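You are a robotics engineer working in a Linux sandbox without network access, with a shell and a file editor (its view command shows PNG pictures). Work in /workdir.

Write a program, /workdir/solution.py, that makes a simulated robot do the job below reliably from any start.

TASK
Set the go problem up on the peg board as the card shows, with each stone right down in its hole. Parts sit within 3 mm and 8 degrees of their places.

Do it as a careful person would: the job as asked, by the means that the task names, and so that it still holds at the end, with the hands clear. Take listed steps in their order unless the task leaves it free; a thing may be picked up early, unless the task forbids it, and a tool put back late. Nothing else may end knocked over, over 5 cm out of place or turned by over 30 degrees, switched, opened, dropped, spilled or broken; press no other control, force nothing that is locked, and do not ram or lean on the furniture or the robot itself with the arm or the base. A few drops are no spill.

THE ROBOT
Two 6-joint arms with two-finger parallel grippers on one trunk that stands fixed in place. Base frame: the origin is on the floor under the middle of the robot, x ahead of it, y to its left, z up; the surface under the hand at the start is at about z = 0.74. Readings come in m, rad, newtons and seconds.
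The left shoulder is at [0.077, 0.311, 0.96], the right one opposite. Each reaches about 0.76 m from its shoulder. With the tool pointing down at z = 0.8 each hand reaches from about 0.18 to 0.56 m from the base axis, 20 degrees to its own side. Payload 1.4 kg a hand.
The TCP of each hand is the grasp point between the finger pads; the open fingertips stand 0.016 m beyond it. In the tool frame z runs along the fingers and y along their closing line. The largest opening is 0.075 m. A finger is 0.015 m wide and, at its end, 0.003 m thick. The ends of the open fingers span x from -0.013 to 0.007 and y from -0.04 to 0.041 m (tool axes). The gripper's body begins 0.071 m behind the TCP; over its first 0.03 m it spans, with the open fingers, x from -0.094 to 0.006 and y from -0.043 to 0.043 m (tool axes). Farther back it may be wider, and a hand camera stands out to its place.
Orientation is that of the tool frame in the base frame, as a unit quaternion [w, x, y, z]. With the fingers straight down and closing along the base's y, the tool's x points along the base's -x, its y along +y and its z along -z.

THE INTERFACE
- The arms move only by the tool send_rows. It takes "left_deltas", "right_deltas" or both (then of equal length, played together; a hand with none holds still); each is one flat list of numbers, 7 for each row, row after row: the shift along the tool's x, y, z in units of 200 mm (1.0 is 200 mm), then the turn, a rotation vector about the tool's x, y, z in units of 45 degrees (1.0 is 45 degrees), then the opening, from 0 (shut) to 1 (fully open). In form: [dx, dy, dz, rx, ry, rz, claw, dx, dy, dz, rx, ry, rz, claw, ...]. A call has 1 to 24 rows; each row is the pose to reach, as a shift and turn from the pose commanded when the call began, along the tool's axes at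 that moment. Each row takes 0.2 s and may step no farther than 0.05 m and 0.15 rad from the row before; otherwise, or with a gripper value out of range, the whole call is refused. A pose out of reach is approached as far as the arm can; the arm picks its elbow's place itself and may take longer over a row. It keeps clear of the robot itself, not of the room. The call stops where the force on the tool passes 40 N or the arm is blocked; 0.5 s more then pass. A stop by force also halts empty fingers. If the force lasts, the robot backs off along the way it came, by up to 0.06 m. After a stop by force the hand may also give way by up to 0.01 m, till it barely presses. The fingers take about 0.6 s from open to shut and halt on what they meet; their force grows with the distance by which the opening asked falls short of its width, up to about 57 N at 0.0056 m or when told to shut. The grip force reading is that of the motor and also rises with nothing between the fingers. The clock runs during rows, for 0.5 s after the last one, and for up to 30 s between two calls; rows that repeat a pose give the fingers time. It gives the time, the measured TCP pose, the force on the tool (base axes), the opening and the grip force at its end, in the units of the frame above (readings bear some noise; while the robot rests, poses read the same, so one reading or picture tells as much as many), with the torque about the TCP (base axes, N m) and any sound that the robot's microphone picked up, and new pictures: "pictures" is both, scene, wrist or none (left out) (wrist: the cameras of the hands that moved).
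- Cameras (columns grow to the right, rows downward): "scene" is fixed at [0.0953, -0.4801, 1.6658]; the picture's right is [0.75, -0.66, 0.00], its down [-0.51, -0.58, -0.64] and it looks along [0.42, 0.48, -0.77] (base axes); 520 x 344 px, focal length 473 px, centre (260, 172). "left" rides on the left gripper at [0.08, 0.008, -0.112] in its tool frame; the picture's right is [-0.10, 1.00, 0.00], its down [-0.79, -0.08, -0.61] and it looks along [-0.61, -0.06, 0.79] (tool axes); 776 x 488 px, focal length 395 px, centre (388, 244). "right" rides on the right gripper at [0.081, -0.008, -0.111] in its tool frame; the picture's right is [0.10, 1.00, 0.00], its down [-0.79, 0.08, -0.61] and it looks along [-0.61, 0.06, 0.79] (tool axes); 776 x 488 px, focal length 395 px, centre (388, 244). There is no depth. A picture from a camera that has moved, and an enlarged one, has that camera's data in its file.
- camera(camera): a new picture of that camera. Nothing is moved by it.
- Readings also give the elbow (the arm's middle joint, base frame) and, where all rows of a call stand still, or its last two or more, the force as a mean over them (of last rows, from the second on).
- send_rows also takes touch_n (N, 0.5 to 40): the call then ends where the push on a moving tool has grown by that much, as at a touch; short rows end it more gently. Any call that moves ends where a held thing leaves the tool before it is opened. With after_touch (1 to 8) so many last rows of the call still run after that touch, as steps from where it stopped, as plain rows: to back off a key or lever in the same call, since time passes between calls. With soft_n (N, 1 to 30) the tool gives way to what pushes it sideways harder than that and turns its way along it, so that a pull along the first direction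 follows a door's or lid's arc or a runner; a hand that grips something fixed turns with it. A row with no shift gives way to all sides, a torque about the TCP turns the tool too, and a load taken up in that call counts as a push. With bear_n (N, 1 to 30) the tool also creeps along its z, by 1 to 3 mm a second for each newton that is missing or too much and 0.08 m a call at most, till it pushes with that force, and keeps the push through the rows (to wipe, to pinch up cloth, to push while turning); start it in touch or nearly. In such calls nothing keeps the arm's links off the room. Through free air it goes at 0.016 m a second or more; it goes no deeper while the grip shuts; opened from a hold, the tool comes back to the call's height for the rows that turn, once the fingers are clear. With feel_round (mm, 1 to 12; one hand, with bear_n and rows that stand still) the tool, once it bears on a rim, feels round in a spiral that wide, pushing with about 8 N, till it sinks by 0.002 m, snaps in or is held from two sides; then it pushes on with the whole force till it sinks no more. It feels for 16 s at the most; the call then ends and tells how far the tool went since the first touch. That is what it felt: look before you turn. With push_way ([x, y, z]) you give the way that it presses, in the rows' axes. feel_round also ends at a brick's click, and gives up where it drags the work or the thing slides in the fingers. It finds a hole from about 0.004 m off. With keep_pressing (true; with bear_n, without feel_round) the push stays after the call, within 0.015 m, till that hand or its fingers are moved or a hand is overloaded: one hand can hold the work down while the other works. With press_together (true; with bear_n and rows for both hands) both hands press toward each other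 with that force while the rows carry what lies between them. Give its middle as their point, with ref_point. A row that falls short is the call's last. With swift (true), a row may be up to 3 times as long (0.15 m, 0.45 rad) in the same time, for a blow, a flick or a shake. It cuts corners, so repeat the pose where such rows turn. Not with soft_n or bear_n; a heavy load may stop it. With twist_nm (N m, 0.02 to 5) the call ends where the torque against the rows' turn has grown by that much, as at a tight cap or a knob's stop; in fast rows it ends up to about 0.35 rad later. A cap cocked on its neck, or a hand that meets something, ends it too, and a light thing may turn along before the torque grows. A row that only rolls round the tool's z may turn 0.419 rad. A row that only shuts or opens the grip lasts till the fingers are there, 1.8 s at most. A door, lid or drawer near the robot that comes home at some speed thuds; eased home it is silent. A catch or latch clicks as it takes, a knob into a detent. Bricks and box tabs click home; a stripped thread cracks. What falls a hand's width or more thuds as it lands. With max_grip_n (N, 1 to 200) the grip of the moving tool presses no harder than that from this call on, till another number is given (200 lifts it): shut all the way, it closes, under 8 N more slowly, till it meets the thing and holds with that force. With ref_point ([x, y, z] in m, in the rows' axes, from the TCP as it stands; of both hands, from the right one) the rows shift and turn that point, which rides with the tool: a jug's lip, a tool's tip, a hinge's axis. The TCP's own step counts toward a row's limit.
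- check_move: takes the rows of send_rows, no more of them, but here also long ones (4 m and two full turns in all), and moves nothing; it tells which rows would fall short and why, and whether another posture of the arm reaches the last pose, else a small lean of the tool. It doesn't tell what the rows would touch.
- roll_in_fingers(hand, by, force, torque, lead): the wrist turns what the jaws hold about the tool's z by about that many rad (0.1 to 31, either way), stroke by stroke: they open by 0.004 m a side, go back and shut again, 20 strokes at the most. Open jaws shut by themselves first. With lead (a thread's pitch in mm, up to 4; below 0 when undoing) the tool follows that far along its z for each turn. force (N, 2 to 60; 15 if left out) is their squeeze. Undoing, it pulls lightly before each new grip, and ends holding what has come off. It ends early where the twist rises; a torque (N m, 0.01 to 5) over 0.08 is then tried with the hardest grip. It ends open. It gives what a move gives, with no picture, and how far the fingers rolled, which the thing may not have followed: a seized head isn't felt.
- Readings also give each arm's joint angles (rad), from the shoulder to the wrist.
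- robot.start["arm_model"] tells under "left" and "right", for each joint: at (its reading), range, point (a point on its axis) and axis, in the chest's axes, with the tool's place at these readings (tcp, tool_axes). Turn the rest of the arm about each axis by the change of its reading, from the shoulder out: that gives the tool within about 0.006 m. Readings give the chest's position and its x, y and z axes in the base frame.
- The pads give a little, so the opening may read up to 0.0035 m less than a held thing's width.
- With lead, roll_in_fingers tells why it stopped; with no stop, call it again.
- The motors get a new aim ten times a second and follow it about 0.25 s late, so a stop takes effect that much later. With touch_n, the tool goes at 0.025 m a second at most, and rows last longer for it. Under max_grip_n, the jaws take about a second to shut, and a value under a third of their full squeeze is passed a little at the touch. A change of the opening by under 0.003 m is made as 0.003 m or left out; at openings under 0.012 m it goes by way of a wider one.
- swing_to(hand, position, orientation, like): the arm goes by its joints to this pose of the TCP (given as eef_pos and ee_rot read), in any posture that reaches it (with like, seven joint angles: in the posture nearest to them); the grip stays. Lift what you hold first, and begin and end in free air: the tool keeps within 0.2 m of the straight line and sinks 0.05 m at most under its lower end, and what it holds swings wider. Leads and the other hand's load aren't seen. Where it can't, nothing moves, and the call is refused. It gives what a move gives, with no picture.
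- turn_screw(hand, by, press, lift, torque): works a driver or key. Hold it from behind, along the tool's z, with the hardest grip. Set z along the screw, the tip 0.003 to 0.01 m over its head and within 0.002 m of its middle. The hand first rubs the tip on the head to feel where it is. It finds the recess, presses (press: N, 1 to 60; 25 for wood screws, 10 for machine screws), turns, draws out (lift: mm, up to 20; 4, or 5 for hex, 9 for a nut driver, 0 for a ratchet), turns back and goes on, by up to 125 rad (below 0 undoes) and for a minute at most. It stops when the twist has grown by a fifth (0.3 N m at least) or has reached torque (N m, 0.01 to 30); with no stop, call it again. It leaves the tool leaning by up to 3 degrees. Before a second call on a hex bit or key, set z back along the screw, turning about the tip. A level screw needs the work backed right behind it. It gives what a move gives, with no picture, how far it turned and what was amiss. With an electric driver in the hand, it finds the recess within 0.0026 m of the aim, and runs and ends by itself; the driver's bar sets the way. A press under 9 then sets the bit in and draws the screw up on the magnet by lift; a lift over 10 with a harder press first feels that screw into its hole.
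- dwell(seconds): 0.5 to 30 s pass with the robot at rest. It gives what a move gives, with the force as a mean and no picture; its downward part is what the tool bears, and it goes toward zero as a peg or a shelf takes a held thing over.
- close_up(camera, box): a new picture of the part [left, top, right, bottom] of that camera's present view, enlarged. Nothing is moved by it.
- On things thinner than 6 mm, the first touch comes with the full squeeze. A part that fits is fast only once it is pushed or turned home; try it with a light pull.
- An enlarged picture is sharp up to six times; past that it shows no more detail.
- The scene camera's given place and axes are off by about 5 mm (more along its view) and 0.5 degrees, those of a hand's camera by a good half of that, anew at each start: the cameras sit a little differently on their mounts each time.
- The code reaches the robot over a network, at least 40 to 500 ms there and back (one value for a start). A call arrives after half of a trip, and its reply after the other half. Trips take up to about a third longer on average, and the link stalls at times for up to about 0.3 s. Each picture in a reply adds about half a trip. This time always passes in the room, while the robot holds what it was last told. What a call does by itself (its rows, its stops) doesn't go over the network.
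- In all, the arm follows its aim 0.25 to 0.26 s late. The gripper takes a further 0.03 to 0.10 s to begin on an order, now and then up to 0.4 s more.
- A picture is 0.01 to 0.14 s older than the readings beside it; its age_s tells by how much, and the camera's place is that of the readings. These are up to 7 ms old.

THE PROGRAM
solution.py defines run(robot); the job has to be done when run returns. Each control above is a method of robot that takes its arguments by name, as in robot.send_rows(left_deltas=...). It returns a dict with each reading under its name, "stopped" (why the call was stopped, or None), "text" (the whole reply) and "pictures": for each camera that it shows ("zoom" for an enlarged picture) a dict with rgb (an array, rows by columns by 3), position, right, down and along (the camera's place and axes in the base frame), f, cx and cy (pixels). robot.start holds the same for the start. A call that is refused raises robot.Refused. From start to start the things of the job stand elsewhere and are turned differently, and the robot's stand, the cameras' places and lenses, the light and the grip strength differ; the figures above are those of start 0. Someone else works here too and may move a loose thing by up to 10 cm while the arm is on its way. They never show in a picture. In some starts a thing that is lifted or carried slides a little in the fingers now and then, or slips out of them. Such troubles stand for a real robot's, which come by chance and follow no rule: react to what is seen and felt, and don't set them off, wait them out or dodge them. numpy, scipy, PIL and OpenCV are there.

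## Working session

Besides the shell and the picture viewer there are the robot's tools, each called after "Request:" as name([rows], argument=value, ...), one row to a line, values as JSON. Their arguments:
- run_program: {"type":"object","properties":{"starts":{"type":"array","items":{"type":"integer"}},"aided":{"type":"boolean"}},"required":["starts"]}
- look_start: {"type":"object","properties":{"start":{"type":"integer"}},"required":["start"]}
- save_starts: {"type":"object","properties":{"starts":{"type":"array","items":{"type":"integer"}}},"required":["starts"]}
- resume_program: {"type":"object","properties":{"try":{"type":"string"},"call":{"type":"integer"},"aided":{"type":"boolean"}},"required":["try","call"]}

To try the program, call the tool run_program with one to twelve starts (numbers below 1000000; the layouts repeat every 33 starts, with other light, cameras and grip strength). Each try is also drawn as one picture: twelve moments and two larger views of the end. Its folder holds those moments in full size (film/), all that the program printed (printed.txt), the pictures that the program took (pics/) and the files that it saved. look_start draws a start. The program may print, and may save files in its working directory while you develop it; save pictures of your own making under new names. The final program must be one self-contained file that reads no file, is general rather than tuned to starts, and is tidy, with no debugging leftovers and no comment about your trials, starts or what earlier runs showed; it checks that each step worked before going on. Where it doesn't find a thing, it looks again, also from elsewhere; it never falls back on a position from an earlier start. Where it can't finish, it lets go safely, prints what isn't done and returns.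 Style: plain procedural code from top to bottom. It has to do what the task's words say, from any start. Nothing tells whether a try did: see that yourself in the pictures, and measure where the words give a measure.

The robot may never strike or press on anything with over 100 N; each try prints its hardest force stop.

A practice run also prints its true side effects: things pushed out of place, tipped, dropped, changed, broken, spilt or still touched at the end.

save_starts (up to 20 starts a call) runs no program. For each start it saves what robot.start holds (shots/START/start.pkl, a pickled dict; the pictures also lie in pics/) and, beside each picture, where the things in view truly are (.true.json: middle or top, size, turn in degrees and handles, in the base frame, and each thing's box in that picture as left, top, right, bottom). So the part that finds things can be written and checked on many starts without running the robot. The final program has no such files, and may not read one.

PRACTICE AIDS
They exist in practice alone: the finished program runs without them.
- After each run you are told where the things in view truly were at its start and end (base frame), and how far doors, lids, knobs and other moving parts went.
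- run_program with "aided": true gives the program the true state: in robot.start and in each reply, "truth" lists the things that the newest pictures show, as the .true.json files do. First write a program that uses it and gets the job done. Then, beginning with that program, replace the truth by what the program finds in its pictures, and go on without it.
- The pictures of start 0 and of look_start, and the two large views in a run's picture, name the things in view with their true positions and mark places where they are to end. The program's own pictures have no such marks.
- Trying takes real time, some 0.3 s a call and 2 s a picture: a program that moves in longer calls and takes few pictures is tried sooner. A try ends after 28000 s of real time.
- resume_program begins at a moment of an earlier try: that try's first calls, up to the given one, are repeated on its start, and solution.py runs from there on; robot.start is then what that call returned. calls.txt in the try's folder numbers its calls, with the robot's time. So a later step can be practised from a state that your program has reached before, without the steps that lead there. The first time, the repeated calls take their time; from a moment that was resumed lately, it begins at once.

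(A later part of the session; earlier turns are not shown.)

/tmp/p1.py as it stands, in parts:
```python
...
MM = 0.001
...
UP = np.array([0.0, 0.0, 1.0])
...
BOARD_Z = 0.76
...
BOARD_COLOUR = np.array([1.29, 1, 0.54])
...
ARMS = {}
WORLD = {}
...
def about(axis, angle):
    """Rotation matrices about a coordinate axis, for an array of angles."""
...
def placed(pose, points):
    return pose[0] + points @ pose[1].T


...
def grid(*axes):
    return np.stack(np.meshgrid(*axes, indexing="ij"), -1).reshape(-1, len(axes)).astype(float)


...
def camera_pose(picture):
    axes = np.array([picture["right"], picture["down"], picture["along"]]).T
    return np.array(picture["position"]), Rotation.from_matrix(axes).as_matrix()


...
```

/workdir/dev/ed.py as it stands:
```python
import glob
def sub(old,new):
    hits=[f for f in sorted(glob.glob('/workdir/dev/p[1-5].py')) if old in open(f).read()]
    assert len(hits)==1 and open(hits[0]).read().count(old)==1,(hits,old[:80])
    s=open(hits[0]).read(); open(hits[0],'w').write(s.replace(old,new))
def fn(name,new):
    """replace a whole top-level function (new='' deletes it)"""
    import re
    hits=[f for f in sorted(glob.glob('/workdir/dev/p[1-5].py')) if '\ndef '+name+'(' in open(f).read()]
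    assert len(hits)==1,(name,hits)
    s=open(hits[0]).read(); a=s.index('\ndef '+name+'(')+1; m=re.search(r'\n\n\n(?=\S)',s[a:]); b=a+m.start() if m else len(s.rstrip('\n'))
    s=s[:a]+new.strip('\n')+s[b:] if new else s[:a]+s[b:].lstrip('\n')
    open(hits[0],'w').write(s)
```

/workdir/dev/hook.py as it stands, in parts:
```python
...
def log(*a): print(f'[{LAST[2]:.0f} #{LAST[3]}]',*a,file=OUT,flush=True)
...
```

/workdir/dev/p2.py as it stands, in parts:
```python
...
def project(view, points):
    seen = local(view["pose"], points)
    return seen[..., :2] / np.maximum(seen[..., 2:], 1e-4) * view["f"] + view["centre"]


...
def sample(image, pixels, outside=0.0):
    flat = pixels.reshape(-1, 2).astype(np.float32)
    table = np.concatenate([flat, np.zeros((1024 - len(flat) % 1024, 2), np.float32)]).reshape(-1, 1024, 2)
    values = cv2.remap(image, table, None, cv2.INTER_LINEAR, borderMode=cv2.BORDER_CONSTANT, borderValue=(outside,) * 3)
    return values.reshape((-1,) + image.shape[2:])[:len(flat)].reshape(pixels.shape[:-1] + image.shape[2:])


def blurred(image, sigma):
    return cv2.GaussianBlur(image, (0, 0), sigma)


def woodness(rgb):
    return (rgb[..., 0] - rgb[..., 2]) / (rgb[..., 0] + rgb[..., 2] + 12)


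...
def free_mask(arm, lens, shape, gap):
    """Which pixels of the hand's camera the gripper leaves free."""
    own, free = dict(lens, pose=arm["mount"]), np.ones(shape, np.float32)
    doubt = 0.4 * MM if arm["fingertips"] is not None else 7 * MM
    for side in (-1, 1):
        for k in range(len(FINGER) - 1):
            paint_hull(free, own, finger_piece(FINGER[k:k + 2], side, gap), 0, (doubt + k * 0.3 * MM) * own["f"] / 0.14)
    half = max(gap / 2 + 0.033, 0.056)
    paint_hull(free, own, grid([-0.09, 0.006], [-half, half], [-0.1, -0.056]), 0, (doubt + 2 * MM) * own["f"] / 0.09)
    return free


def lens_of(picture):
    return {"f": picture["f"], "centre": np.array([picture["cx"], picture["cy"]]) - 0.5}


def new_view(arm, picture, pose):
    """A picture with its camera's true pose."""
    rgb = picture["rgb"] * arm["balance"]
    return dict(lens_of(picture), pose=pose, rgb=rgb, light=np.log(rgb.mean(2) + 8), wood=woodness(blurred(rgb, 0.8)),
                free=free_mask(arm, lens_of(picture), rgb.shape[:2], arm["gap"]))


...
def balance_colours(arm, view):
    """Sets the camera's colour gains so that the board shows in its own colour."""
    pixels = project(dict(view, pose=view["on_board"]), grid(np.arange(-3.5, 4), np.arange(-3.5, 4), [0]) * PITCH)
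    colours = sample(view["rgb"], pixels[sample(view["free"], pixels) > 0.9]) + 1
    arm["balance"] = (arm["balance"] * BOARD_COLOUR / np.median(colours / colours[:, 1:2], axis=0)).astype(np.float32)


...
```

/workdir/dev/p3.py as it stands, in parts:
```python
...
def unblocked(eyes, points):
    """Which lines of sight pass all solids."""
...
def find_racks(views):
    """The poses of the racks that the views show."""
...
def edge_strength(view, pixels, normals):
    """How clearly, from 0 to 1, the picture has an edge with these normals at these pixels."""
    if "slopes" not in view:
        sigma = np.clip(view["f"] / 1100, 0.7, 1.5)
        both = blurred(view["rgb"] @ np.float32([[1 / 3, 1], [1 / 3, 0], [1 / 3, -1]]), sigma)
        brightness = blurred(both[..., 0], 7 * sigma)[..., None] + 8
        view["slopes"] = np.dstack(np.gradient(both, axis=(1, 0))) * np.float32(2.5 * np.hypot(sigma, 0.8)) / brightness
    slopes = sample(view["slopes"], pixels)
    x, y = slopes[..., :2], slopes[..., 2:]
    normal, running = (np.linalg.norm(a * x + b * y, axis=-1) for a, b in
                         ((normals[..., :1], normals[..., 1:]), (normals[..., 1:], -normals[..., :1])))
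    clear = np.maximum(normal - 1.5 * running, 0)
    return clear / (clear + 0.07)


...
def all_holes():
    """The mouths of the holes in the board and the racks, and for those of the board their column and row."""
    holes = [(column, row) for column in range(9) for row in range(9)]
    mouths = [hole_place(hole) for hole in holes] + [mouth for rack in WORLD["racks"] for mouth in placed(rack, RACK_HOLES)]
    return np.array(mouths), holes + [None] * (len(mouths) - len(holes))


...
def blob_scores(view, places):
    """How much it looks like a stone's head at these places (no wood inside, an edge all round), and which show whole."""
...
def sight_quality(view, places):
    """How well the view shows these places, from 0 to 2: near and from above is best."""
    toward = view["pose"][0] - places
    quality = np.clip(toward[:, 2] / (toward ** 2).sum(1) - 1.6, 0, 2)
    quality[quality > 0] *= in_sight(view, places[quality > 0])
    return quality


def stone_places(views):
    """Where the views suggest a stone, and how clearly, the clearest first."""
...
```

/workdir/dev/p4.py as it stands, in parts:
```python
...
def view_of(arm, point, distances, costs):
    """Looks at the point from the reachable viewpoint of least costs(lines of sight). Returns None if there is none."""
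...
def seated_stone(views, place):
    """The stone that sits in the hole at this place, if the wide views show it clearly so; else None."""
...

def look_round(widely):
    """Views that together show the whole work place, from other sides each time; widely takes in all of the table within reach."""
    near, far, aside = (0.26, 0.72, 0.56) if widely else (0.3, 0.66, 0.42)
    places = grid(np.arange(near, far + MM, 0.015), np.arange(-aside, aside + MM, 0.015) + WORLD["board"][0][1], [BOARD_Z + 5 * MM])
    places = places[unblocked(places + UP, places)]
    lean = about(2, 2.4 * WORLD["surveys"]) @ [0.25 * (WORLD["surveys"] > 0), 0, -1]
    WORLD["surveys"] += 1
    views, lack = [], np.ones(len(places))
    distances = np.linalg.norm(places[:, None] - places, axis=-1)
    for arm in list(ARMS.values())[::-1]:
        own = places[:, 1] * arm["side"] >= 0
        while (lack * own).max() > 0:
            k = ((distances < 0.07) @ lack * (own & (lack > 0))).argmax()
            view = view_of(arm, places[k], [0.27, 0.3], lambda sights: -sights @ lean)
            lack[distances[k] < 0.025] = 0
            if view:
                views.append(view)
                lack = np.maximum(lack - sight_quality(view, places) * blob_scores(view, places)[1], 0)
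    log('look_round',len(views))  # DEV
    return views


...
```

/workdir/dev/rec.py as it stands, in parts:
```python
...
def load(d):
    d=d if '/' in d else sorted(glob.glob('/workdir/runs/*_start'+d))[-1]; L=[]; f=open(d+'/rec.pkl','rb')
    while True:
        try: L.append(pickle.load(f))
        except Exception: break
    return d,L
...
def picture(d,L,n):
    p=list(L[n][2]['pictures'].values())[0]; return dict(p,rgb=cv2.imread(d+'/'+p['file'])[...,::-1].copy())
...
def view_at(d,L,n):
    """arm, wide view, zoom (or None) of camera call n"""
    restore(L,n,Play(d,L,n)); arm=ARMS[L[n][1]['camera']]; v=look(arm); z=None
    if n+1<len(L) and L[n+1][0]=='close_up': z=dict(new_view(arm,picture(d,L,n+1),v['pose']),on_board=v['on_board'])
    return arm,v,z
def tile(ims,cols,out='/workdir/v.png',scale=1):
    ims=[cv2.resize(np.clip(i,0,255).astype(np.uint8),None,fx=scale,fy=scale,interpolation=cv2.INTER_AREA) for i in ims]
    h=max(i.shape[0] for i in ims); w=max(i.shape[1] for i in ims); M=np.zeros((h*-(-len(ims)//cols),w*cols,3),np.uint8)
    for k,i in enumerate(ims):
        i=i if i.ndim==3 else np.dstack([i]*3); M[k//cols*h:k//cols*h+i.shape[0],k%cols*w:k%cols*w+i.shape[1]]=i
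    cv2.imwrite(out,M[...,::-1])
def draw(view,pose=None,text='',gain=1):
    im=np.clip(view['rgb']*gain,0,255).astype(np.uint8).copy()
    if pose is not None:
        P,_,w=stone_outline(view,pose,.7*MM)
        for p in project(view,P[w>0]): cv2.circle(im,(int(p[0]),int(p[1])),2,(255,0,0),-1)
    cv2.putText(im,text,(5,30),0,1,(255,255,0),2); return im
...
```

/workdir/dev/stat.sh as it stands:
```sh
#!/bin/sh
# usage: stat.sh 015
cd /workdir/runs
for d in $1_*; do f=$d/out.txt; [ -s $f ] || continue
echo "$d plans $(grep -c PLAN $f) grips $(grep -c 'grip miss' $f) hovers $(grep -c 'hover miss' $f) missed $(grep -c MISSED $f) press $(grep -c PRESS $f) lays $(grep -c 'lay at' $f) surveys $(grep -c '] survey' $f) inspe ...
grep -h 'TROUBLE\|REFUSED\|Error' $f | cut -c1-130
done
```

Request:
run_program(starts=[132,133,134,135,136,138,141,142,144,147,148,149])

```text
start 132: the program ran to its end; ended at 1198 s after 600 calls; force stops 0; side effects: none; picture: runs/016_start132/film.png
truly, at the start (base frame, m): go board middle [0.524, -0.03, 0.75], turned -92.0 degrees; black go stone middle [0.491, 0.263, 0.762], turned 101.0 degrees; black go stone middle [0.5, 0.22, 0.762], turned 101.0 degrees; black go stone middle [0.534, 0.271, 0.762], turned 101.0 degrees; black go stone middle [0.543, 0.228, 0.762], turned 101.0 degrees; black go stone middle [0.578, 0.28, 0.762], turned 101.0 degrees; black go stone middle [0.586, 0.237, 0.762], turned 101.0 degrees; white go stone middle [0.455, -0.229, 0.762], turned 90.0 degrees; white go stone middle [0.435, -0.325, 0.752], turned -104.0 degrees; white go stone middle [0.499, -0.229, 0.762], turned 90.0 degrees; white go stone middle [0.499, -0.273, 0.762], turned 90.0 degrees; white go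 stone middle [0.543, -0.229, 0.762], turned 90.0 degrees; white go stone middle [0.543, -0.273, 0.762], turned 90.0 degrees; white go stone middle [0.587, -0.23, 0.762], turned 90.0 degrees; white stone rack middle [0.521, -0.251, 0.75], turned -90.0 degrees; black stone rack middle [0.56, 0.254, 0.75], turned -79.0 degrees
truly, at the end (base frame, m): go board middle [0.524, -0.03, 0.75], turned -92.0 degrees; black go stone middle [0.465, 0.001, 0.761], turned 32.0 degrees; black go stone middle [0.437, 0.063, 0.761], turned -36.0 degrees; black go stone middle [0.404, -0.027, 0.761], turned -170.0 degrees; black go stone middle [0.497, 0.061, 0.761], turned -1.0 degrees; black go stone middle [0.434, -0.028, 0.761], turned 100.0 degrees; black go stone middle [0.466, 0.032, 0.761], turned 68.0 degrees; white go stone middle [0.496, 0.031, 0.761], turned -160.0 degrees; white go stone middle [0.557, 0.059, 0.761], turned 172.0 degrees; white go stone middle [0.526, 0.03, 0.761], turned 89.0 degrees; white go stone middle [0.433, -0.057, 0.761], turned 141.0 degrees; white go stone middle [0.464, -0.028, 0.761], turned 96.0 degrees; white go stone middle [0.462, -0.089, 0.761], turned 125.0 degrees; white go stone middle [0.494, -0.029, 0.761], turned 21.0 degrees; white stone rack middle [0.521, -0.251, 0.75], turned -90.0 degrees; black stone rack middle [0.561, 0.254, 0.75], turned -79.0 degrees
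the problem is set up

start 133: the program did not end by itself; ended at 222 s after 107 calls; force stops 0; side effects: none; picture: runs/016_start133/film.png
truly, at the start (base frame, m): go board middle [0.522, 0.033, 0.75], turned -95.0 degrees; black go stone middle [0.433, 0.319, 0.752], turned -149.0 degrees; black go stone middle [0.469, 0.246, 0.762], turned 95.0 degrees; black go stone middle [0.509, 0.293, 0.762], turned 95.0 degrees; black go stone middle [0.513, 0.249, 0.762], turned 95.0 degrees; black go stone middle [0.553, 0.297, 0.762], turned 95.0 degrees; black go stone middle [0.557, 0.253, 0.762], turned 95.0 degrees; white go stone middle [0.457, -0.195, 0.762], turned 95.0 degrees; white go stone middle [0.461, -0.239, 0.762], turned 95.0 degrees; white go stone middle [0.501, -0.192, 0.762], turned 95.0 degrees; white go stone middle [0.505, -0.235, 0.762], turned 95.0 degrees; white go stone middle [0.545, -0.188, 0.762], turned 95.0 degrees; white go stone middle [0.549, -0.232, 0.762], turned 95.0 degrees; white go stone middle [0.589, -0.184, 0.762], turned 95.0 degrees; white stone rack middle [0.525, -0.212, 0.75], turned -85.0 degrees; black stone rack middle [0.533, 0.273, 0.75], turned -85.0 degrees
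truly, at the end (base frame, m): go board middle [0.522, 0.033, 0.75], turned -95.0 degrees; black go stone middle [0.433, 0.319, 0.752], turned -149.0 degrees; black go stone middle [0.469, 0.246, 0.762], turned 95.0 degrees; black go stone middle [0.509, 0.293, 0.762], turned 95.0 degrees; black go stone middle [0.513, 0.249, 0.762], turned 95.0 degrees; black go stone middle [0.553, 0.297, 0.762], turned 95.0 degrees; white go stone middle [0.457, -0.195, 0.762], turned 95.0 degrees; white go stone middle [0.461, -0.239, 0.762], turned 95.0 degrees; white go stone middle [0.501, -0.192, 0.762], turned 95.0 degrees; white go stone middle [0.505, -0.235, 0.762], turned 95.0 degrees; white go stone middle [0.545, -0.188, 0.762], turned 95.0 degrees; white go stone middle [0.549, -0.232, 0.762], turned 95.0 degrees; white go stone middle [0.589, -0.184, 0.762], turned 95.0 degrees; black stone rack middle [0.533, 0.273, 0.75], turned -85.0 degrees; white stone rack middle [0.525, -0.212, 0.75], turned -85.0 degrees; go problem card middle [0.808, 0.069, 0.873], turned -88.0 degrees

start 134: the program ran to its end; ended at 1392 s after 626 calls; force stops 0; side effects: none; picture: runs/016_start134/film.png
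truly, at the start (base frame, m): go board middle [0.565, -0.051, 0.75], turned -92.0 degrees; black go stone middle [0.487, 0.202, 0.762], turned 88.0 degrees; black go stone middle [0.485, 0.158, 0.762], turned 88.0 degrees; black go stone middle [0.531, 0.201, 0.762], turned 88.0 degrees; black go stone middle [0.529, 0.157, 0.762], turned 88.0 degrees; black go stone middle [0.575, 0.199, 0.762], turned 88.0 degrees; black go stone middle [0.573, 0.155, 0.762], turned 88.0 degrees; white go stone middle [0.495, -0.322, 0.762], turned 107.0 degrees; white go stone middle [0.508, -0.364, 0.762], turned 107.0 degrees; white go stone middle [0.537, -0.309, 0.762], turned 107.0 degrees; white go stone middle [0.55, -0.351, 0.762], turned 107.0 degrees; white go stone middle [0.574, -0.219, 0.752], turned 144.0 degrees; white go stone middle [0.592, -0.338, 0.762], turned 107.0 degrees; white go stone middle [0.621, -0.283, 0.762], turned 107.0 degrees; black stone rack middle [0.552, 0.178, 0.75], turned -92.0 degrees; white stone rack middle [0.564, -0.323, 0.75], turned -73.0 degrees
truly, at the end (base frame, m): go board middle [0.565, -0.051, 0.75], turned -92.0 degrees; black go stone middle [0.445, -0.047, 0.761], turned 93.0 degrees; black go stone middle [0.539, 0.04, 0.761], turned 65.0 degrees; black go stone middle [0.507, -0.019, 0.761], turned 41.0 degrees; black go stone middle [0.508, 0.011, 0.761], turned 131.0 degrees; black go stone middle [0.476, -0.048, 0.761], turned 93.0 degrees; black go stone middle [0.479, 0.042, 0.761], turned 65.0 degrees; white go stone middle [0.567, 0.009, 0.761], turned -163.0 degrees; white go stone middle [0.503, -0.109, 0.761], turned 112.0 degrees; white go stone middle [0.538, 0.01, 0.761], turned 67.0 degrees;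 white go stone middle [0.475, -0.078, 0.761], turned 68.0 degrees; white go stone middle [0.599, 0.037, 0.761], turned -10.0 degrees; white go stone middle [0.535, -0.05, 0.761], turned 127.0 degrees; white go stone middle [0.506, -0.049, 0.761], turned 91.0 degrees; white stone rack middle [0.564, -0.322, 0.75], turned -73.0 degrees
the problem is set up

start 135: the program ran to its end; ended at 1101 s after 548 calls; force stops 0; side effects: none; picture: runs/016_start135/film.png
truly, at the start (base frame, m): go board middle [0.492, -0.024, 0.75], turned -82.0 degrees; black go stone middle [0.435, 0.276, 0.752], turned 177.0 degrees; black go stone middle [0.455, 0.2, 0.762], turned 97.0 degrees; black go stone middle [0.493, 0.249, 0.762], turned 97.0 degrees; black go stone middle [0.499, 0.206, 0.762], turned 97.0 degrees; black go stone middle [0.537, 0.255, 0.762], turned 97.0 degrees; black go stone middle [0.543, 0.211, 0.762], turned 97.0 degrees; white go stone middle [0.456, -0.238, 0.762], turned 90.0 degrees; white go stone middle [0.456, -0.282, 0.762], turned 90.0 degrees; white go stone middle [0.5, -0.238, 0.762], turned 90.0 degrees; white go stone middle [0.5, -0.282, 0.762], turned 90.0 degrees; white go stone middle [0.544, -0.238, 0.762], turned 90.0 degrees; white go stone middle [0.544, -0.282, 0.762], turned 90.0 degrees; white go stone middle [0.588, -0.238, 0.762], turned 90.0 degrees; black stone rack middle [0.518, 0.23, 0.75], turned -83.0 degrees; white stone rack middle [0.522, -0.26, 0.75], turned -90.0 degrees
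truly, at the end (base frame, m): go board middle [0.492, -0.024, 0.75], turned -82.0 degrees; black go stone middle [0.391, 0.052, 0.761], turned 53.0 degrees; black go stone middle [0.45, 0.061, 0.761], turned 59.0 degrees; black go stone middle [0.374, -0.041, 0.761], turned 158.0 degrees; black go stone middle [0.424, 0.027, 0.761], turned -179.0 degrees; black go stone middle [0.404, -0.037, 0.761], turned 113.0 degrees; black go stone middle [0.429, -0.003, 0.761], turned 150.0 degrees; white go stone middle [0.509, 0.07, 0.761], turned 85.0 degrees; white go stone middle [0.463, -0.028, 0.761], turned -134.0 degrees; white go stone middle [0.454, 0.031, 0.761], turned 151.0 degrees; white go stone middle [0.408, -0.067, 0.761], turned 77.0 degrees; white go stone middle [0.483, 0.036, 0.761], turned 136.0 degrees; white go stone middle [0.442, -0.092, 0.761], turned 99.0 degrees; white go stone middle [0.433, -0.033, 0.761], turned 78.0 degrees; white stone rack middle [0.521, -0.259, 0.75], turned -90.0 degrees; black stone rack middle [0.518, 0.231, 0.75], turned -83.0 degrees
the problem is set up

start 136: the simulator could not run this start; take another

start 138: the program ran to its end; ended at 1273 s after 635 calls; force stops 0; side effects: none; picture: runs/016_start138/film.png
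truly, at the start (base frame, m): go board middle [0.522, -0.008, 0.75], turned -92.0 degrees; black go stone middle [0.461, 0.248, 0.762], turned 86.0 degrees; black go stone middle [0.458, 0.204, 0.762], turned 86.0 degrees; black go stone middle [0.505, 0.245, 0.762], turned 86.0 degrees; black go stone middle [0.502, 0.202, 0.762], turned 86.0 degrees; black go stone middle [0.549, 0.243, 0.762], turned 86.0 degrees; black go stone middle [0.546, 0.199, 0.762], turned 86.0 degrees; white go stone middle [0.456, -0.228, 0.762], turned 93.0 degrees; white go stone middle [0.468, -0.304, 0.752], turned -112.0 degrees; white go stone middle [0.5, -0.226, 0.762], turned 93.0 degrees; white go stone middle [0.502, -0.27, 0.762], turned 93.0 degrees; white go stone middle [0.544, -0.224, 0.762], turned 93.0 degrees; white go stone middle [0.556, -0.323, 0.752], turned 180.0 degrees; white go stone middle [0.588, -0.222, 0.762], turned 93.0 degrees; white stone rack middle [0.523, -0.247, 0.75], turned -87.0 degrees; black stone rack middle [0.525, 0.222, 0.75], turned -94.0 degrees
truly, at the end (base frame, m): go board middle [0.522, -0.008, 0.75], turned -92.0 degrees; black go stone middle [0.463, 0.024, 0.761], turned 120.0 degrees; black go stone middle [0.495, 0.083, 0.761], turned 172.0 degrees; black go stone middle [0.402, -0.004, 0.761], turned 150.0 degrees; black go stone middle [0.435, 0.085, 0.761], turned 156.0 degrees; black go stone middle [0.432, -0.005, 0.761], turned -75.0 degrees; black go stone middle [0.464, 0.054, 0.761], turned 135.0 degrees; white go stone middle [0.524, 0.052, 0.761], turned 119.0 degrees; white go stone middle [0.555, 0.081, 0.761], turned -158.0 degrees; white go stone middle [0.462, -0.006, 0.761], turned 127.0 degrees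; white go stone middle [0.46, -0.066, 0.761], turned 127.0 degrees; white go stone middle [0.491, -0.007, 0.761], turned 112.0 degrees; white go stone middle [0.494, 0.053, 0.761], turned -129.0 degrees; white go stone middle [0.431, -0.035, 0.761], turned 172.0 degrees; white stone rack middle [0.523, -0.247, 0.75], turned -87.0 degrees; black stone rack middle [0.526, 0.223, 0.75], turned -94.0 degrees
the problem is set up

start 141: the simulator could not run this start; take another

start 142: the program ran to its end; ended at 1398 s after 707 calls; force stops 0; side effects: none; picture: runs/016_start142/film.png
truly, at the start (base frame, m): go board middle [0.526, -0.022, 0.75], turned -89.0 degrees; black go stone middle [0.456, 0.242, 0.762], turned 90.0 degrees; black go stone middle [0.418, 0.168, 0.752], turned -165.0 degrees; black go stone middle [0.485, 0.276, 0.752], turned 8.0 degrees; black go stone middle [0.473, 0.161, 0.752], turned -155.0 degrees; black go stone middle [0.544, 0.242, 0.762], turned 90.0 degrees; black go stone middle [0.528, 0.163, 0.752], turned -101.0 degrees; white go stone middle [0.457, -0.235, 0.762], turned 89.0 degrees; white go stone middle [0.448, -0.336, 0.752], turned -106.0 degrees; white go stone middle [0.501, -0.235, 0.762], turned 89.0 degrees; white go stone middle [0.5, -0.279, 0.762], turned 89.0 degrees; white go stone middle [0.539, -0.192, 0.751], turned -118.0 degrees; white go stone middle [0.544, -0.28, 0.762], turned 89.0 degrees; white go stone middle [0.589, -0.237, 0.762], turned 89.0 degrees; black stone rack middle [0.522, 0.22, 0.75], turned -90.0 degrees; white stone rack middle [0.522, -0.258, 0.75], turned -91.0 degrees
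truly, at the end (base frame, m): go board middle [0.526, -0.022, 0.75], turned -89.0 degrees; black go stone middle [0.406, -0.024, 0.761], turned 1.0 degrees; black go stone middle [0.435, 0.066, 0.761], turned 114.0 degrees; black go stone middle [0.465, 0.007, 0.761], turned -124.0 degrees; black go stone middle [0.494, 0.068, 0.761], turned -144.0 degrees; black go stone middle [0.436, -0.023, 0.761], turned -172.0 degrees; black go stone middle [0.465, 0.038, 0.761], turned 43.0 degrees; white go stone middle [0.525, 0.038, 0.761], turned 120.0 degrees; white go stone middle [0.495, 0.038, 0.761], turned 172.0 degrees; white go stone middle [0.466, -0.023, 0.761], turned -157.0 degrees; white go stone middle [0.436, -0.053, 0.761], turned 172.0 degrees; white go stone middle [0.554, 0.069, 0.761], turned 61.0 degrees; white go stone middle [0.467, -0.083, 0.761], turned -39.0 degrees; white go stone middle [0.496, -0.022, 0.761], turned 83.0 degrees; white stone rack middle [0.523, -0.258, 0.75], turned -91.0 degrees; black stone rack middle [0.522, 0.22, 0.75], turned -90.0 degrees
the problem is set up

start 144: the program ran to its end; ended at 1248 s after 670 calls; force stops 0; side effects: none; picture: runs/016_start144/film.png
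truly, at the start (base frame, m): go board middle [0.542, -0.005, 0.75], turned -89.0 degrees; black go stone middle [0.42, 0.255, 0.752], turned -100.0 degrees; black go stone middle [0.459, 0.197, 0.762], turned 95.0 degrees; black go stone middle [0.498, 0.245, 0.762], turned 95.0 degrees; black go stone middle [0.502, 0.201, 0.762], turned 95.0 degrees; black go stone middle [0.527, 0.338, 0.749], turned -156.0 degrees; black go stone middle [0.546, 0.205, 0.762], turned 95.0 degrees; white go stone middle [0.431, -0.245, 0.762], turned 95.0 degrees; white go stone middle [0.434, -0.289, 0.762], turned 95.0 degrees; white go stone middle [0.475, -0.242, 0.762], turned 95.0 degrees; white go stone middle [0.478, -0.286, 0.762], turned 95.0 degrees; white go stone middle [0.504, -0.187, 0.752], turned -86.0 degrees; white go stone middle [0.522, -0.282, 0.762], turned 95.0 degrees; white go stone middle [0.562, -0.235, 0.762], turned 95.0 degrees; white stone rack middle [0.498, -0.262, 0.75], turned -85.0 degrees; black stone rack middle [0.522, 0.225, 0.75], turned -85.0 degrees
truly, at the end (base frame, m): go board middle [0.542, -0.005, 0.75], turned -89.0 degrees; black go stone middle [0.451, 0.084, 0.761], turned 178.0 degrees; black go stone middle [0.482, 0.024, 0.761], turned -32.0 degrees; black go stone middle [0.452, -0.006, 0.761], turned -23.0 degrees; black go stone middle [0.422, -0.007, 0.761], turned 4.0 degrees; black go stone middle [0.511, 0.084, 0.761], turned 173.0 degrees; black go stone middle [0.481, 0.054, 0.761], turned 156.0 degrees; white go stone middle [0.511, 0.054, 0.761], turned 174.0 degrees; white go stone middle [0.483, -0.066, 0.761], turned 133.0 degrees; white go stone middle [0.541, 0.055, 0.761], turned 150.0 degrees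; white go stone middle [0.512, -0.005, 0.761], turned 51.0 degrees; white go stone middle [0.571, 0.085, 0.761], turned 137.0 degrees; white go stone middle [0.452, -0.036, 0.761], turned 171.0 degrees; white go stone middle [0.482, -0.006, 0.761], turned 132.0 degrees; white stone rack middle [0.498, -0.262, 0.75], turned -85.0 degrees; black stone rack middle [0.523, 0.226, 0.75], turned -85.0 degrees
the problem is set up

start 147: the simulator could not run this start; take another

start 148: the program ran to its end; ended at 1237 s after 660 calls; force stops 0; side effects: none; picture: runs/016_start148/film.png
truly, at the start (base frame, m): go board middle [0.574, -0.073, 0.75], turned -90.0 degrees; black go stone middle [0.48, 0.208, 0.752], turned -60.0 degrees; black go stone middle [0.506, 0.132, 0.762], turned 99.0 degrees; black go stone middle [0.543, 0.182, 0.762], turned 99.0 degrees; black go stone middle [0.55, 0.139, 0.762], turned 99.0 degrees; black go stone middle [0.564, 0.224, 0.752], turned 105.0 degrees; black go stone middle [0.593, 0.146, 0.762], turned 99.0 degrees; white go stone middle [0.496, -0.293, 0.762], turned 97.0 degrees; white go stone middle [0.476, -0.403, 0.749], turned 77.0 degrees; white go stone middle [0.539, -0.288, 0.762], turned 97.0 degrees; white go stone middle [0.545, -0.331, 0.762], turned 97.0 degrees; white go stone middle [0.583, -0.282, 0.762], turned 97.0 degrees; white go stone middle [0.588, -0.326, 0.762], turned 97.0 degrees; white go stone middle [0.627, -0.277, 0.762], turned 97.0 degrees
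truly, at the end (base frame, m): go board middle [0.574, -0.073, 0.75], turned -90.0 degrees; black go stone middle [0.485, 0.017, 0.761], turned -61.0 degrees; black go stone middle [0.515, -0.043, 0.761], turned 91.0 degrees; black go stone middle [0.485, -0.073, 0.761], turned 136.0 degrees; black go stone middle [0.455, -0.072, 0.761], turned 120.0 degrees; black go stone middle [0.545, 0.017, 0.761], turned 176.0 degrees; black go stone middle [0.515, -0.013, 0.761], turned 107.0 degrees; white go stone middle [0.545, -0.013, 0.761], turned 178.0 degrees; white go stone middle [0.605, 0.017, 0.761], turned 74.0 degrees; white go stone middle [0.575, -0.013, 0.761], turned 41.0 degrees; white go stone middle [0.514, -0.133, 0.761], turned -32.0 degrees; white go stone middle [0.514, -0.073, 0.761], turned 112.0 degrees; white go stone middle [0.484, -0.103, 0.761], turned 164.0 degrees; white go stone middle [0.544, -0.073, 0.761], turned 74.0 degrees; white stone rack middle [0.564, -0.307, 0.75], turned -83.0 degrees
the problem is set up

start 149: the program ran to its end; ended at 1521 s after 731 calls; force stops 0; side effects: none; picture: runs/016_start149/film.png
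truly, at the start (base frame, m): go board middle [0.514, -0.033, 0.75], turned -92.0 degrees; black go stone middle [0.48, 0.275, 0.762], turned 78.0 degrees; black go stone middle [0.471, 0.232, 0.762], turned 78.0 degrees; black go stone middle [0.523, 0.266, 0.762], turned 78.0 degrees; black go stone middle [0.514, 0.223, 0.762], turned 78.0 degrees; black go stone middle [0.566, 0.257, 0.762], turned 78.0 degrees; black go stone middle [0.597, 0.136, 0.752], turned 108.0 degrees; white go stone middle [0.456, -0.238, 0.762], turned 90.0 degrees; white go stone middle [0.377, -0.317, 0.749], turned -179.0 degrees; white go stone middle [0.5, -0.238, 0.762], turned 90.0 degrees; white go stone middle [0.5, -0.282, 0.762], turned 90.0 degrees; white go stone middle [0.544, -0.238, 0.762], turned 90.0 degrees; white go stone middle [0.544, -0.282, 0.762], turned 90.0 degrees; white go stone middle [0.588, -0.238, 0.762], turned 90.0 degrees; white stone rack middle [0.522, -0.26, 0.75], turned -90.0 degrees; black stone rack middle [0.54, 0.24, 0.75], turned -102.0 degrees
truly, at the end (base frame, m): go board middle [0.514, -0.033, 0.75], turned -92.0 degrees; black go stone middle [0.424, -0.029, 0.761], turned 97.0 degrees; black go stone middle [0.488, 0.058, 0.761], turned 36.0 degrees; black go stone middle [0.455, -0.001, 0.761], turned -98.0 degrees; black go stone middle [0.456, 0.03, 0.761], turned 82.0 degrees; black go stone middle [0.394, -0.029, 0.761], turned 31.0 degrees; black go stone middle [0.428, 0.061, 0.761], turned -99.0 degrees; white go stone middle [0.486, 0.029, 0.761], turned -146.0 degrees; white go stone middle [0.548, 0.057, 0.761], turned -159.0 degrees; white go stone middle [0.516, 0.028, 0.761], turned 119.0 degrees; white go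 stone middle [0.423, -0.059, 0.761], turned -130.0 degrees; white go stone middle [0.454, -0.03, 0.761], turned 156.0 degrees; white go stone middle [0.452, -0.09, 0.761], turned 5.0 degrees; white go stone middle [0.485, -0.032, 0.761], turned 49.0 degrees; white stone rack middle [0.522, -0.26, 0.75], turned -90.0 degrees; black stone rack middle [0.539, 0.241, 0.75], turned -102.0 degrees
the problem is set up
```

```bash
cd /workdir; dev/stat.sh 016; ls runs | grep 016; ls runs/016_start133 runs/016_start136; tail -5 runs/016_start133/out.txt; cat runs/016_start133/printed.txt; tail -3 runs/016_start133/calls.txt | cut -c1-300; free -m; cat /sys/fs/cgroup/memory.max 2>/dev/null; dmesg 2>/dev/null | tail -20
```

```text
016_start132 plans 15 grips 17 hovers 30 missed 0 press 1 lays 2 surveys 2 inspects 3 notexact 0 troubles 0 seat 0.7 5.2 
016_start133 plans 0 grips 0 hovers 0 missed 0 press 0 lays 0 surveys 0 inspects 0 notexact 0 troubles 0 seat 
016_start134 plans 14 grips 18 hovers 48 missed 0 press 0 lays 1 surveys 2 inspects 2 notexact 0 troubles 0 seat 0.9 1.2 
016_start135 plans 13 grips 15 hovers 37 missed 0 press 0 lays 0 surveys 2 inspects 1 notexact 0 troubles 0 seat 0.7 0.9 
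016_start136 plans 0 grips 0 hovers 0 missed 0 press 0 lays 0 surveys 0 inspects 0 notexact 0 troubles 0 seat 
016_start138 plans 15 grips 18 hovers 35 missed 0 press 0 lays 2 surveys 2 inspects 6 notexact 0 troubles 0 seat 0.6 0.7 
016_start141 plans 0 grips 0 hovers 0 missed 0 press 0 lays 0 surveys 0 inspects 0 notexact 0 troubles 0 seat 
016_start142 plans 16 grips 19 hovers 34 missed 0 press 0 lays 3 surveys 2 inspects 9 notexact 0 troubles 0 seat 0.6 0.9 
016_start144 plans 16 grips 17 hovers 40 missed 0 press 0 lays 3 surveys 2 inspects 6 notexact 0 troubles 0 seat 0.7 0.8 
016_start147 plans 0 grips 0 hovers 0 missed 0 press 0 lays 0 surveys 0 inspects 0 notexact 0 troubles 0 seat 
016_start148 plans 14 grips 20 hovers 44 missed 0 press 0 lays 1 surveys 2 inspects 4 notexact 0 troubles 0 seat 0.8 0.9 
016_start149 plans 16 grips 19 hovers 39 missed 0 press 0 lays 3 surveys 2 inspects 8 notexact 0 troubles 0 seat 0.7 0.8 
016_start132
016_start133
016_start134
016_start135
016_start136
016_start138
016_start141
016_start142
016_start144
016_start147
016_start148
016_start149
runs/016_start133:
calls.txt
film
film.png
out.txt
pics
printed.txt
rec.pkl
solution.py

runs/016_start136:
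out.txt
pics
printed.txt
rec.pkl
solution.py
[40 #20] left misfit 1.2 9 joint [ 0.    -0.381 -0.187 -2.706  0.544 -0.518] tips True [0.536 0.036 0.76 ]
[83 #39] right misfit 2.1 8 joint [-2.33   0.06   0.564  3.464 -1.797  0.755] tips True [0.522 0.013 0.76 ]
[88 #42] stones  racks 0
[96 #46] board off [-0.432 -0.61  -0.242 -0.3   -0.508 -0.32 ]
[222 #107] look_round 27
105 217.6 s camera
106 221.9 s send_rows
107 222.1 s camera
               total        used        free      shared  buff/cache   available
Mem:            3984         357        3623          13         244        3627
Swap:              0           0           0
```

```bash
cd /workdir; for s in 136 141 147; do echo == $s; cat runs/016_start$s/out.txt; cat runs/016_start$s/printed.txt; ls runs/016_start$s/pics | wc -l; done; cat /sys/fs/cgroup/memory.events 2>/dev/null; ulimit -a | head -20
cat > /tmp/e3.py <<'E'
exec(open('/workdir/dev/rec.py').read())
import resource
def mem(t): print(t,resource.getrusage(resource.RUSAGE_SELF).ru_maxrss//1024,'MB',round(time.time()-T0,1),flush=True)
T0=time.time()
d,L=load('/workdir/runs/016_start133'); mem('load')
ns=[n for n in range(1,len(L)) if L[n][0]=='camera' and 'look_round' in L[n][3][1]]
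views=[view_at(d,L,n)[1] for n in ns]; mem('views')
print({k:(v.dtype,v.shape) for k,v in views[0].items() if hasattr(v,'dtype')})
WORLD['racks']=find_racks(views); mem('racks'); hints=stone_places(views); mem('places')
for place,score in hints[:19]: seated_stone(views,place)
mem('seated')
E
python3 /tmp/e3.py
```

```text
== 136
[45 #20] left misfit 1.8 9 joint [ 0.    -0.237  0.407 -0.173  0.227  1.432] tips True [ 0.527 -0.078  0.76 ]
[91 #39] right misfit 1.8 8 joint [ 1.366 -0.712  0.405 -3.139 -1.58  -2.966] tips True [ 0.534 -0.07   0.76 ]
[96 #42] stones  racks 0
[106 #46] board off [-0.529 -0.411 -0.913 -0.659 -0.554 -0.956]
90
== 141
[40 #20] left misfit 1.2 9 joint [-0.    -0.384  0.663  0.79   0.497  0.215] tips True [ 0.531 -0.035  0.76 ]
[82 #39] right misfit 1.6 8 joint [ 1.078 -0.531  0.305 -0.4   -2.233  0.969] tips True [ 0.531 -0.036  0.76 ]
[87 #42] stones  racks 0
[94 #46] board off [-0.67  -0.295 -0.176 -0.644 -0.267 -0.405]
90
== 147
[41 #20] left misfit 1.8 9 joint [ 0.    -0.138  0.662  4.492 -0.273 -1.58 ] tips True [ 0.52 -0.01  0.76]
[84 #39] right misfit 2.8 8 joint [ 3.454  0.288 -0.61  -4.502 -0.364 -1.519] tips True [0.541 0.025 0.76 ]
[89 #42] stones  racks 0
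[97 #46] board off [-0.49  -1.635  0.41  -0.382 -1.499  0.192]
[226 #104] look_round 25
102
real-time non-blocking time  (microseconds, -R) unlimited
core file size              (blocks, -c) 0
data seg size               (kbytes, -d) unlimited
scheduling priority                 (-e) 0
file size                   (blocks, -f) unlimited
pending signals                     (-i) 15873
max locked memory           (kbytes, -l) 8192
max memory size             (kbytes, -m) unlimited
open files                          (-n) 20000
pipe size                (512 bytes, -p) 8
POSIX message queues         (bytes, -q) 819200
real-time priority                  (-r) 0
stack size                  (kbytes, -s) 8192
cpu time                   (seconds, -t) unlimited
max user processes                  (-u) 15873
virtual memory              (kbytes, -v) unlimited
file locks                          (-x) unlimited
load 96 MB 0.0
views 440 MB 3.2
{'centre': (dtype('float64'), (2,)), 'rgb': (dtype('float32'), (488, 776, 3)), 'light': (dtype('float32'), (488, 776)), 'wood': (dtype('float32'), (488, 776)), 'free': (dtype('float32'), (488, 776))}
racks 440 MB 5.4
places 469 MB 9.4
seated 469 MB 11.0
```

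```bash
cd /workdir; cat > /tmp/e1.py <<'E'
exec(open('/workdir/dev/ed.py').read())
fn('look_round','''
def look_round(widely):
    """Views that together show the whole work place, from other sides each time; widely takes in all of the table within reach."""
    near, far, aside = (0.26, 0.72, 0.56) if widely else (0.3, 0.66, 0.42)
    xs, ys = np.arange(near, far + MM, 0.015), np.arange(-aside, aside + MM, 0.015) + WORLD["board"][0][1]
    places = grid(xs, ys, [BOARD_Z + 5 * MM])
    lean = about(2, 2.4 * WORLD["surveys"]) @ [0.25 * (WORLD["surveys"] > 0), 0, -1]
    WORLD["surveys"] += 1
    views, lack = [], unblocked(places + UP, places) * 1.0
    for arm in list(ARMS.values())[::-1]:
        own = places[:, 1] * arm["side"] >= 0
        while (lack * own).max() > 0:
            target = places[np.where(lack * own > 0, cv2.blur(lack.reshape(len(xs), -1), (9, 9)).ravel(), -1).argmax()]
            view = view_of(arm, target, [0.27, 0.3], lambda sights: -sights @ lean)
            lack[np.linalg.norm(places - target, axis=1) < 0.025] = 0
            if view:
                views.append(view)
                lack = np.maximum(lack - sight_quality(view, places) * blob_scores(view, places)[1], 0)
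    log('look_round',len(views))  # DEV
    return views
''')
sub('''    own, free = dict(lens, pose=arm["mount"]), np.ones(shape, np.float32)''','''    own, free = dict(lens, pose=arm["mount"]), np.ones(shape, np.uint8)''')
sub('''    return dict(lens_of(picture), pose=pose, rgb=rgb, light=np.log(rgb.mean(2) + 8), wood=woodness(blurred(rgb, 0.8)),
                free=free_mask(arm, lens_of(picture), rgb.shape[:2], arm["gap"]))''','''    return dict(lens_of(picture), pose=pose, rgb=picture["rgb"], balance=arm["balance"], light=np.log(rgb.mean(2) + 8),
                wood=woodness(blurred(rgb, 0.8)), free=free_mask(arm, lens_of(picture), rgb.shape[:2], arm["gap"]))''')
sub('''both = blurred(view["rgb"] @ np.float32(''','''both = blurred(view["rgb"] * view["balance"] @ np.float32(''')
sub('''    colours = sample(view["rgb"], pixels[sample(view["free"], pixels) > 0.9]) + 1
    arm["balance"] = (arm["balance"] * BOARD_COLOUR / np.median(''','''    colours = sample(view["rgb"], pixels[in_picture(view, pixels)]) + 1.0
    arm["balance"] = (BOARD_COLOUR / np.median(''')
sub('''def blurred(image, sigma):''','''def in_picture(view, pixels):
    """Which pixels lie in the picture and are not hidden by the gripper."""
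    return sample(view["free"], pixels) > 0


def blurred(image, sigma):''')
E
python3 /tmp/e1.py; grep -n '"free"\]' dev/p*.py; grep -n -B12 -A8 PRESS runs/016_start132/out.txt; python3 -c "
import pickle;s=pickle.load(open('/workdir/runs/016_start132/rec.pkl','rb'));print(s[2]['pictures']['left']['rgb'].dtype)"
```

```text
dev/p2.py:28:    return sample(view["free"], pixels) > 0
dev/p2.py:182:    peaks = (depth == cv2.dilate(depth, np.ones((11, 11)))) & (depth > 0.07) & on_wood & (sample(view["free"], pixels) > 0.9)
dev/p2.py:252:    visible = (eye[2] / ((nodes - eye) ** 2).sum(1) > 1.3) & (sample(view["free"], project(seen, nodes)) > 0.9)
dev/p2.py:263:    bare = (sample(view["wood"], cells) < WOODEN) & (sample(view["free"], cells) > 0.9)
dev/p3.py:15:    return points, normals, offsets, np.minimum(depth / 0.06, 1) * sample(view["free"], pixels)
dev/p3.py:34:    missing = sample(zoom["free"], project(zoom, points)) - weights * (np.abs(offsets) < 2)
dev/p3.py:40:    shown = sample(zoom["free"], cells).min(1) > 0.9
dev/p3.py:66:    return (sample(view["free"], project(view, points)) > 0.9) & unblocked(view["pose"][0], points)
dev/p3.py:83:    covered = 1 - view["free"]
dev/p3.py:87:    clear = (sample(covered, pixels + 3 * normals, 1.0) < 0.1) & (sample(view["free"], pixels) > 0.9)
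dev/p3.py:260:        inside, outside = inside[in_sight(view, inside)], outside[sample(view["free"], project(view, outside)) > 0.9]
dev/p3.py:310:    colour = blurred(np.dstack([view["light"], 1.5 * view["wood"], view["free"]]), 0.7)
dev/p4.py:316:    return ((sample(arm["free"], pixels) > 0.9) & (np.linalg.norm(seen, axis=-1) < 0.26)).sum(1)
dev/p5.py:276:        arm["free"] = free_mask(arm, arm["lens"], picture["rgb"].shape[:2], 30 * MM)
194-[904 #452] refind white match 0.51 size 106 off [-0.079 -0.827  0.147] dz 0.3 axis 0.0 B pics/500_zoom.png
195-[904 #452] grip miss [ 0.592 -0.167  0.133] z -0.4 lag [ 0.603 -0.187  0.751]
196-[907 #453] shut gap 16.5 expect [ 2.075 -0.15  14.099] [22.432  0.027]
197-[910 #456] held white match 0.55 size 83 at [ 2.694  0.011 13.651] lean [22.988  0.157] gap 16.5  pics/504_zoom.png
198-[918 #460] held white match 0.43 size 84 at [ 2.777 -0.02  13.513] lean [22.832  0.317] gap 16.5  pics/508_zoom.png
199-[918 #460] hover miss [ 0.514  1.13  14.003] tilt 0.3 trim [ 0.059 -0.384  0.75  -0.423 -0.287  0.226]
200-[922 #463] held white match 0.45 size 82 at [ 2.747  0.017 13.541] lean [23.166  0.159] gap 16.5  pics/511_zoom.png
201-[922 #463] hover miss [-0.323 -0.06   5.246] tilt 0.6 trim [-0.017 -0.811  1.871 -1.511 -0.117  0.247]
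202-[925 #464] sink 12.2 short -0.2 F [ 0.6 -0.1  1. ]
203-[927 #465] sink 5.8 short 1.6 F [1.7 0.7 5. ]
204-[931 #469] refind white match 0.53 size 52 off [-1.652 -0.327 -3.749] dz -3.7 axis 0.0 B pics/518_zoom.png
205-[931 #469] seat off [-4.829  1.857  0.   ] 5.2
206:[931 #469] PRESS E4
207-[940 #473] sink 14.0 short 4.4 F [1.4 1.1 9.9]
208-[944 #477] refind white match 0.52 size 101 off [ 0.241  0.193 -0.039] dz -0.0 axis 0.0 B pics/526_zoom.png
209-[944 #477] seat off [0.203 0.2   0.   ] 0.3
210-[944 #477] stones wR wR wB6 bB2 bB4 bC3 bD3 wC4 bE1 wC5 bE2 wE3 wE4 racks 2
211-[944 #477] PLAN white [ 0.499 -0.266  0.766] tilt 0 -> F2 right cost 0.57 lean [22.5  0. ] gap 26
212-[949 #480] refind white match 0.54 size 83 off [-1.111 -0.106 -0.482] dz -0.5 axis 0.0 - pics/529_zoom.png
213-[954 #483] refind white match 0.52 size 81 off [ 0.056 -0.331 -0.516] dz -0.9 axis 0.0 - pics/532_zoom.png
214-[954 #483] grip miss [ 0.189 -0.153 -0.134] z 0.1 lag [0.33  0.325 0.076]
uint8
```

```bash
cd /workdir; python3 - <<'E'
import re
for f in ('p2','p3','p4'):
    p='/workdir/dev/%s.py'%f; s=open(p).read()
    s=s.replace('(sample(view["free"], pixels) > 0.9)','in_picture(view, pixels)')
    s=s.replace('(sample(view["free"], project(seen, nodes)) > 0.9)','in_picture(view, project(seen, nodes))')
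    s=s.replace('(sample(view["free"], cells) > 0.9)','in_picture(view, cells)')
    s=s.replace('* sample(view["free"], pixels)','* in_picture(view, pixels)')
    s=s.replace('sample(zoom["free"], project(zoom, points)) -','in_picture(zoom, project(zoom, points)) -')
    s=s.replace('sample(zoom["free"], cells).min(1) > 0.9','in_picture(zoom, cells).all(1)')
    s=s.replace('(sample(view["free"], project(view, points)) > 0.9)','in_picture(view, project(view, points))')
    s=s.replace('outside[sample(view["free"], project(view, outside)) > 0.9]','outside[in_picture(view, project(view, outside))]')
    s=s.replace('((sample(arm["free"], pixels) > 0.9) &','((sample(arm["free"], pixels) > 0) &')
    s=s.replace('(sample(covered, pixels + 3 * normals, 1.0) < 0.1)','(sample(covered, pixels + 3 * normals, 1) == 0)')
    open(p,'w').write(s)
E
grep -n '"free"\]' dev/p*.py; python3 /tmp/e3.py
cat > /tmp/e4.py <<'E'
exec(open('/workdir/dev/rec.py').read())
d,L=load('/workdir/runs/016_start132'); ims=[]
for n in (468,476):
    while L[n][0]!='camera': n-=1
    arm,v,z=view_at(d,L,n); st=WORLD['stones'][-1]; print(st['hole']); ims+= [draw(v,None,str(n)),draw(z,st['pose'])]
tile(ims,2,scale=.8)
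E
python3 /tmp/e4.py
```

```text
dev/p2.py:28:    return sample(view["free"], pixels) > 0
dev/p3.py:83:    covered = 1 - view["free"]
dev/p3.py:310:    colour = blurred(np.dstack([view["light"], 1.5 * view["wood"], view["free"]]), 0.7)
dev/p4.py:316:    return ((sample(arm["free"], pixels) > 0) & (np.linalg.norm(seen, axis=-1) < 0.26)).sum(1)
dev/p5.py:276:        arm["free"] = free_mask(arm, arm["lens"], picture["rgb"].shape[:2], 30 * MM)
load 96 MB 0.0
views 295 MB 2.8
{'centre': (dtype('float64'), (2,)), 'rgb': (dtype('uint8'), (488, 776, 3)), 'balance': (dtype('float32'), (3,)), 'light': (dtype('float32'), (488, 776)), 'wood': (dtype('float32'), (488, 776)), 'free': (dtype('uint8'), (488, 776))}
racks 295 MB 4.7
places 327 MB 8.4
seated 327 MB 10.0
(4, 3)
(4, 3)
```

View /workdir/v.png

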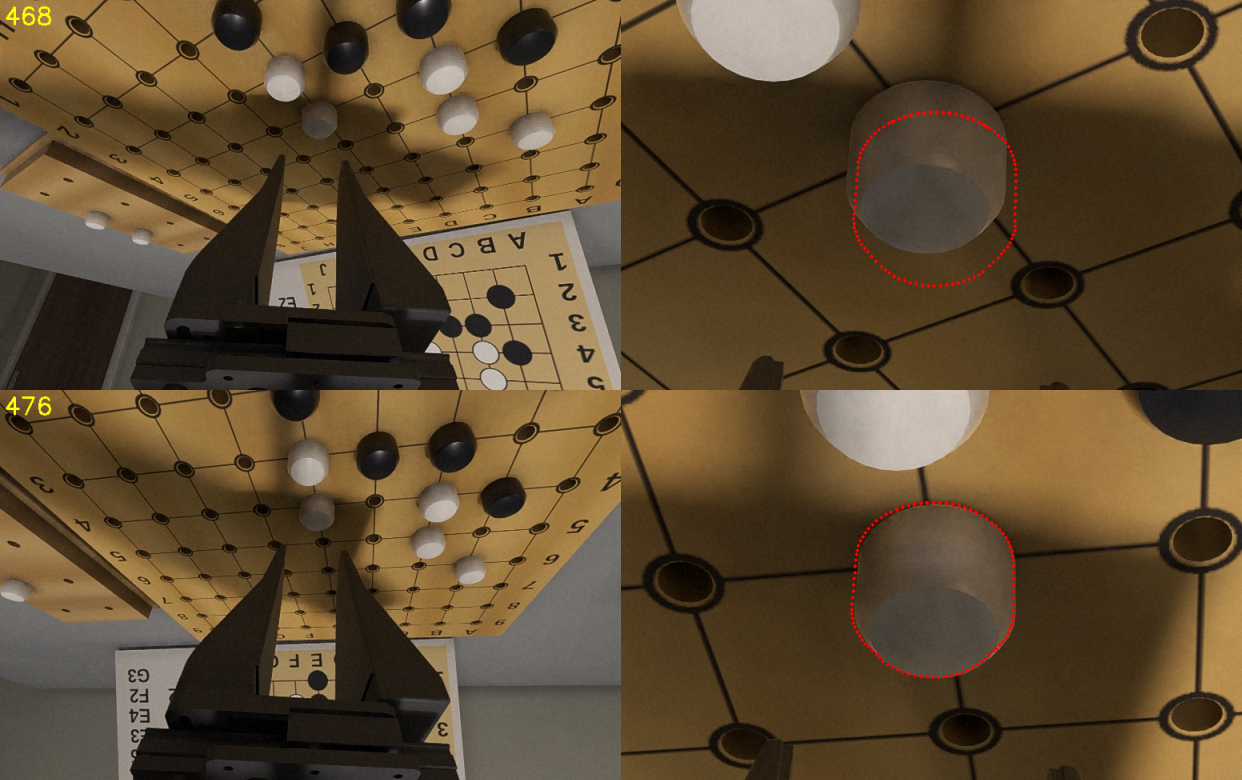

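```bash
cd /workdir; cat > /tmp/e4.py <<'E'
exec(open('/workdir/dev/rec.py').read())
d,L=load('/workdir/runs/016_start132')
for n in range(464,471):
    r=L[n][2]; print(n,L[n][0],r.get('time_s'),r.get('right_eef_pos'),r.get('left_eef_pos'),[(p['position'],p.get('age_s'),p['file']) for p in r['pictures'].values()])
arm,v,z=view_at(d,L,468); st=WORLD['stones'][-1]
im=draw(v,st['pose'])
for p in project(v,all_holes()[0][:81]): cv2.circle(im,(int(p[0]),int(p[1])),2,(0,255,0),-1)
iz=draw(z,st['pose'])
for p in project(z,all_holes()[0][:81]): cv2.circle(iz,(int(p[0]),int(p[1])),4,(0,255,0),-1)
tile([im,iz],2)
# how far do the camera's given places differ between a wide picture and its close-up
for s in '132 134 135 138 142 144 148 149'.split():
    d,L=load('/workdir/runs/016_start'+s); out=[]
    for n in range(1,len(L)-1):
        if L[n][0]=='camera' and L[n+1][0]=='close_up':
            a,b=[camera_pose(list(L[k][2]['pictures'].values())[0]) for k in (n,n+1)]
            out.append((np.linalg.norm(placed(a,.15*UP)-placed(b,.15*UP))/MM,n))
    print(s,len(out),['%.2f@%d'%o for o in sorted(out)[::-1][:6]],np.median([o[0] for o in out]).round(3))
E
python3 /tmp/e4.py
```

```text
464 send_rows 925.3 [0.49, -0.0257, 0.7822] [0.2716, 0.4295, 1.0097] []
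465 send_rows 927.0 [0.4899, -0.0248, 0.778] [0.2716, 0.4295, 1.0097] []
466 send_rows 928.6 [0.488, -0.0275, 0.7781] [0.2716, 0.4296, 1.0097] []
467 send_rows 930.6 [0.4891, -0.0267, 0.8089] [0.2716, 0.4295, 1.0097] []
468 camera None None None [(array([0.391, 0.038, 0.881]), 0.03, 'pics/517_right.png')]
469 close_up None None None [(array([0.392, 0.039, 0.884]), 0.023, 'pics/518_zoom.png')]
470 send_rows 934.5 [0.4917, -0.0267, 0.8106] [0.2716, 0.4296, 1.0097] []
132 106 ['3.45@468', '0.42@132', '0.24@414', '0.21@444', '0.20@501', '0.16@346'] 0.024
134 118 ['0.31@314', '0.22@208', '0.20@229', '0.18@249', '0.17@246', '0.17@435'] 0.112
135 97 ['0.22@358', '0.20@146', '0.19@218', '0.18@336', '0.17@304', '0.17@245'] 0.104
138 120 ['0.20@430', '0.20@401', '0.17@415', '0.17@344', '0.17@489', '0.16@286'] 0.099
142 131 ['0.80@299', '0.63@562', '0.37@383', '0.35@342', '0.22@30', '0.18@585'] 0.085
144 126 ['0.58@509', '0.55@162', '0.47@429', '0.29@354', '0.19@397', '0.17@554'] 0.017
148 125 ['0.59@506', '0.36@444', '0.17@526', '0.16@193', '0.16@291', '0.16@512'] 0.019
149 135 ['0.71@554', '0.53@345', '0.37@46', '0.18@419', '0.18@9', '0.16@574'] 0.097
```

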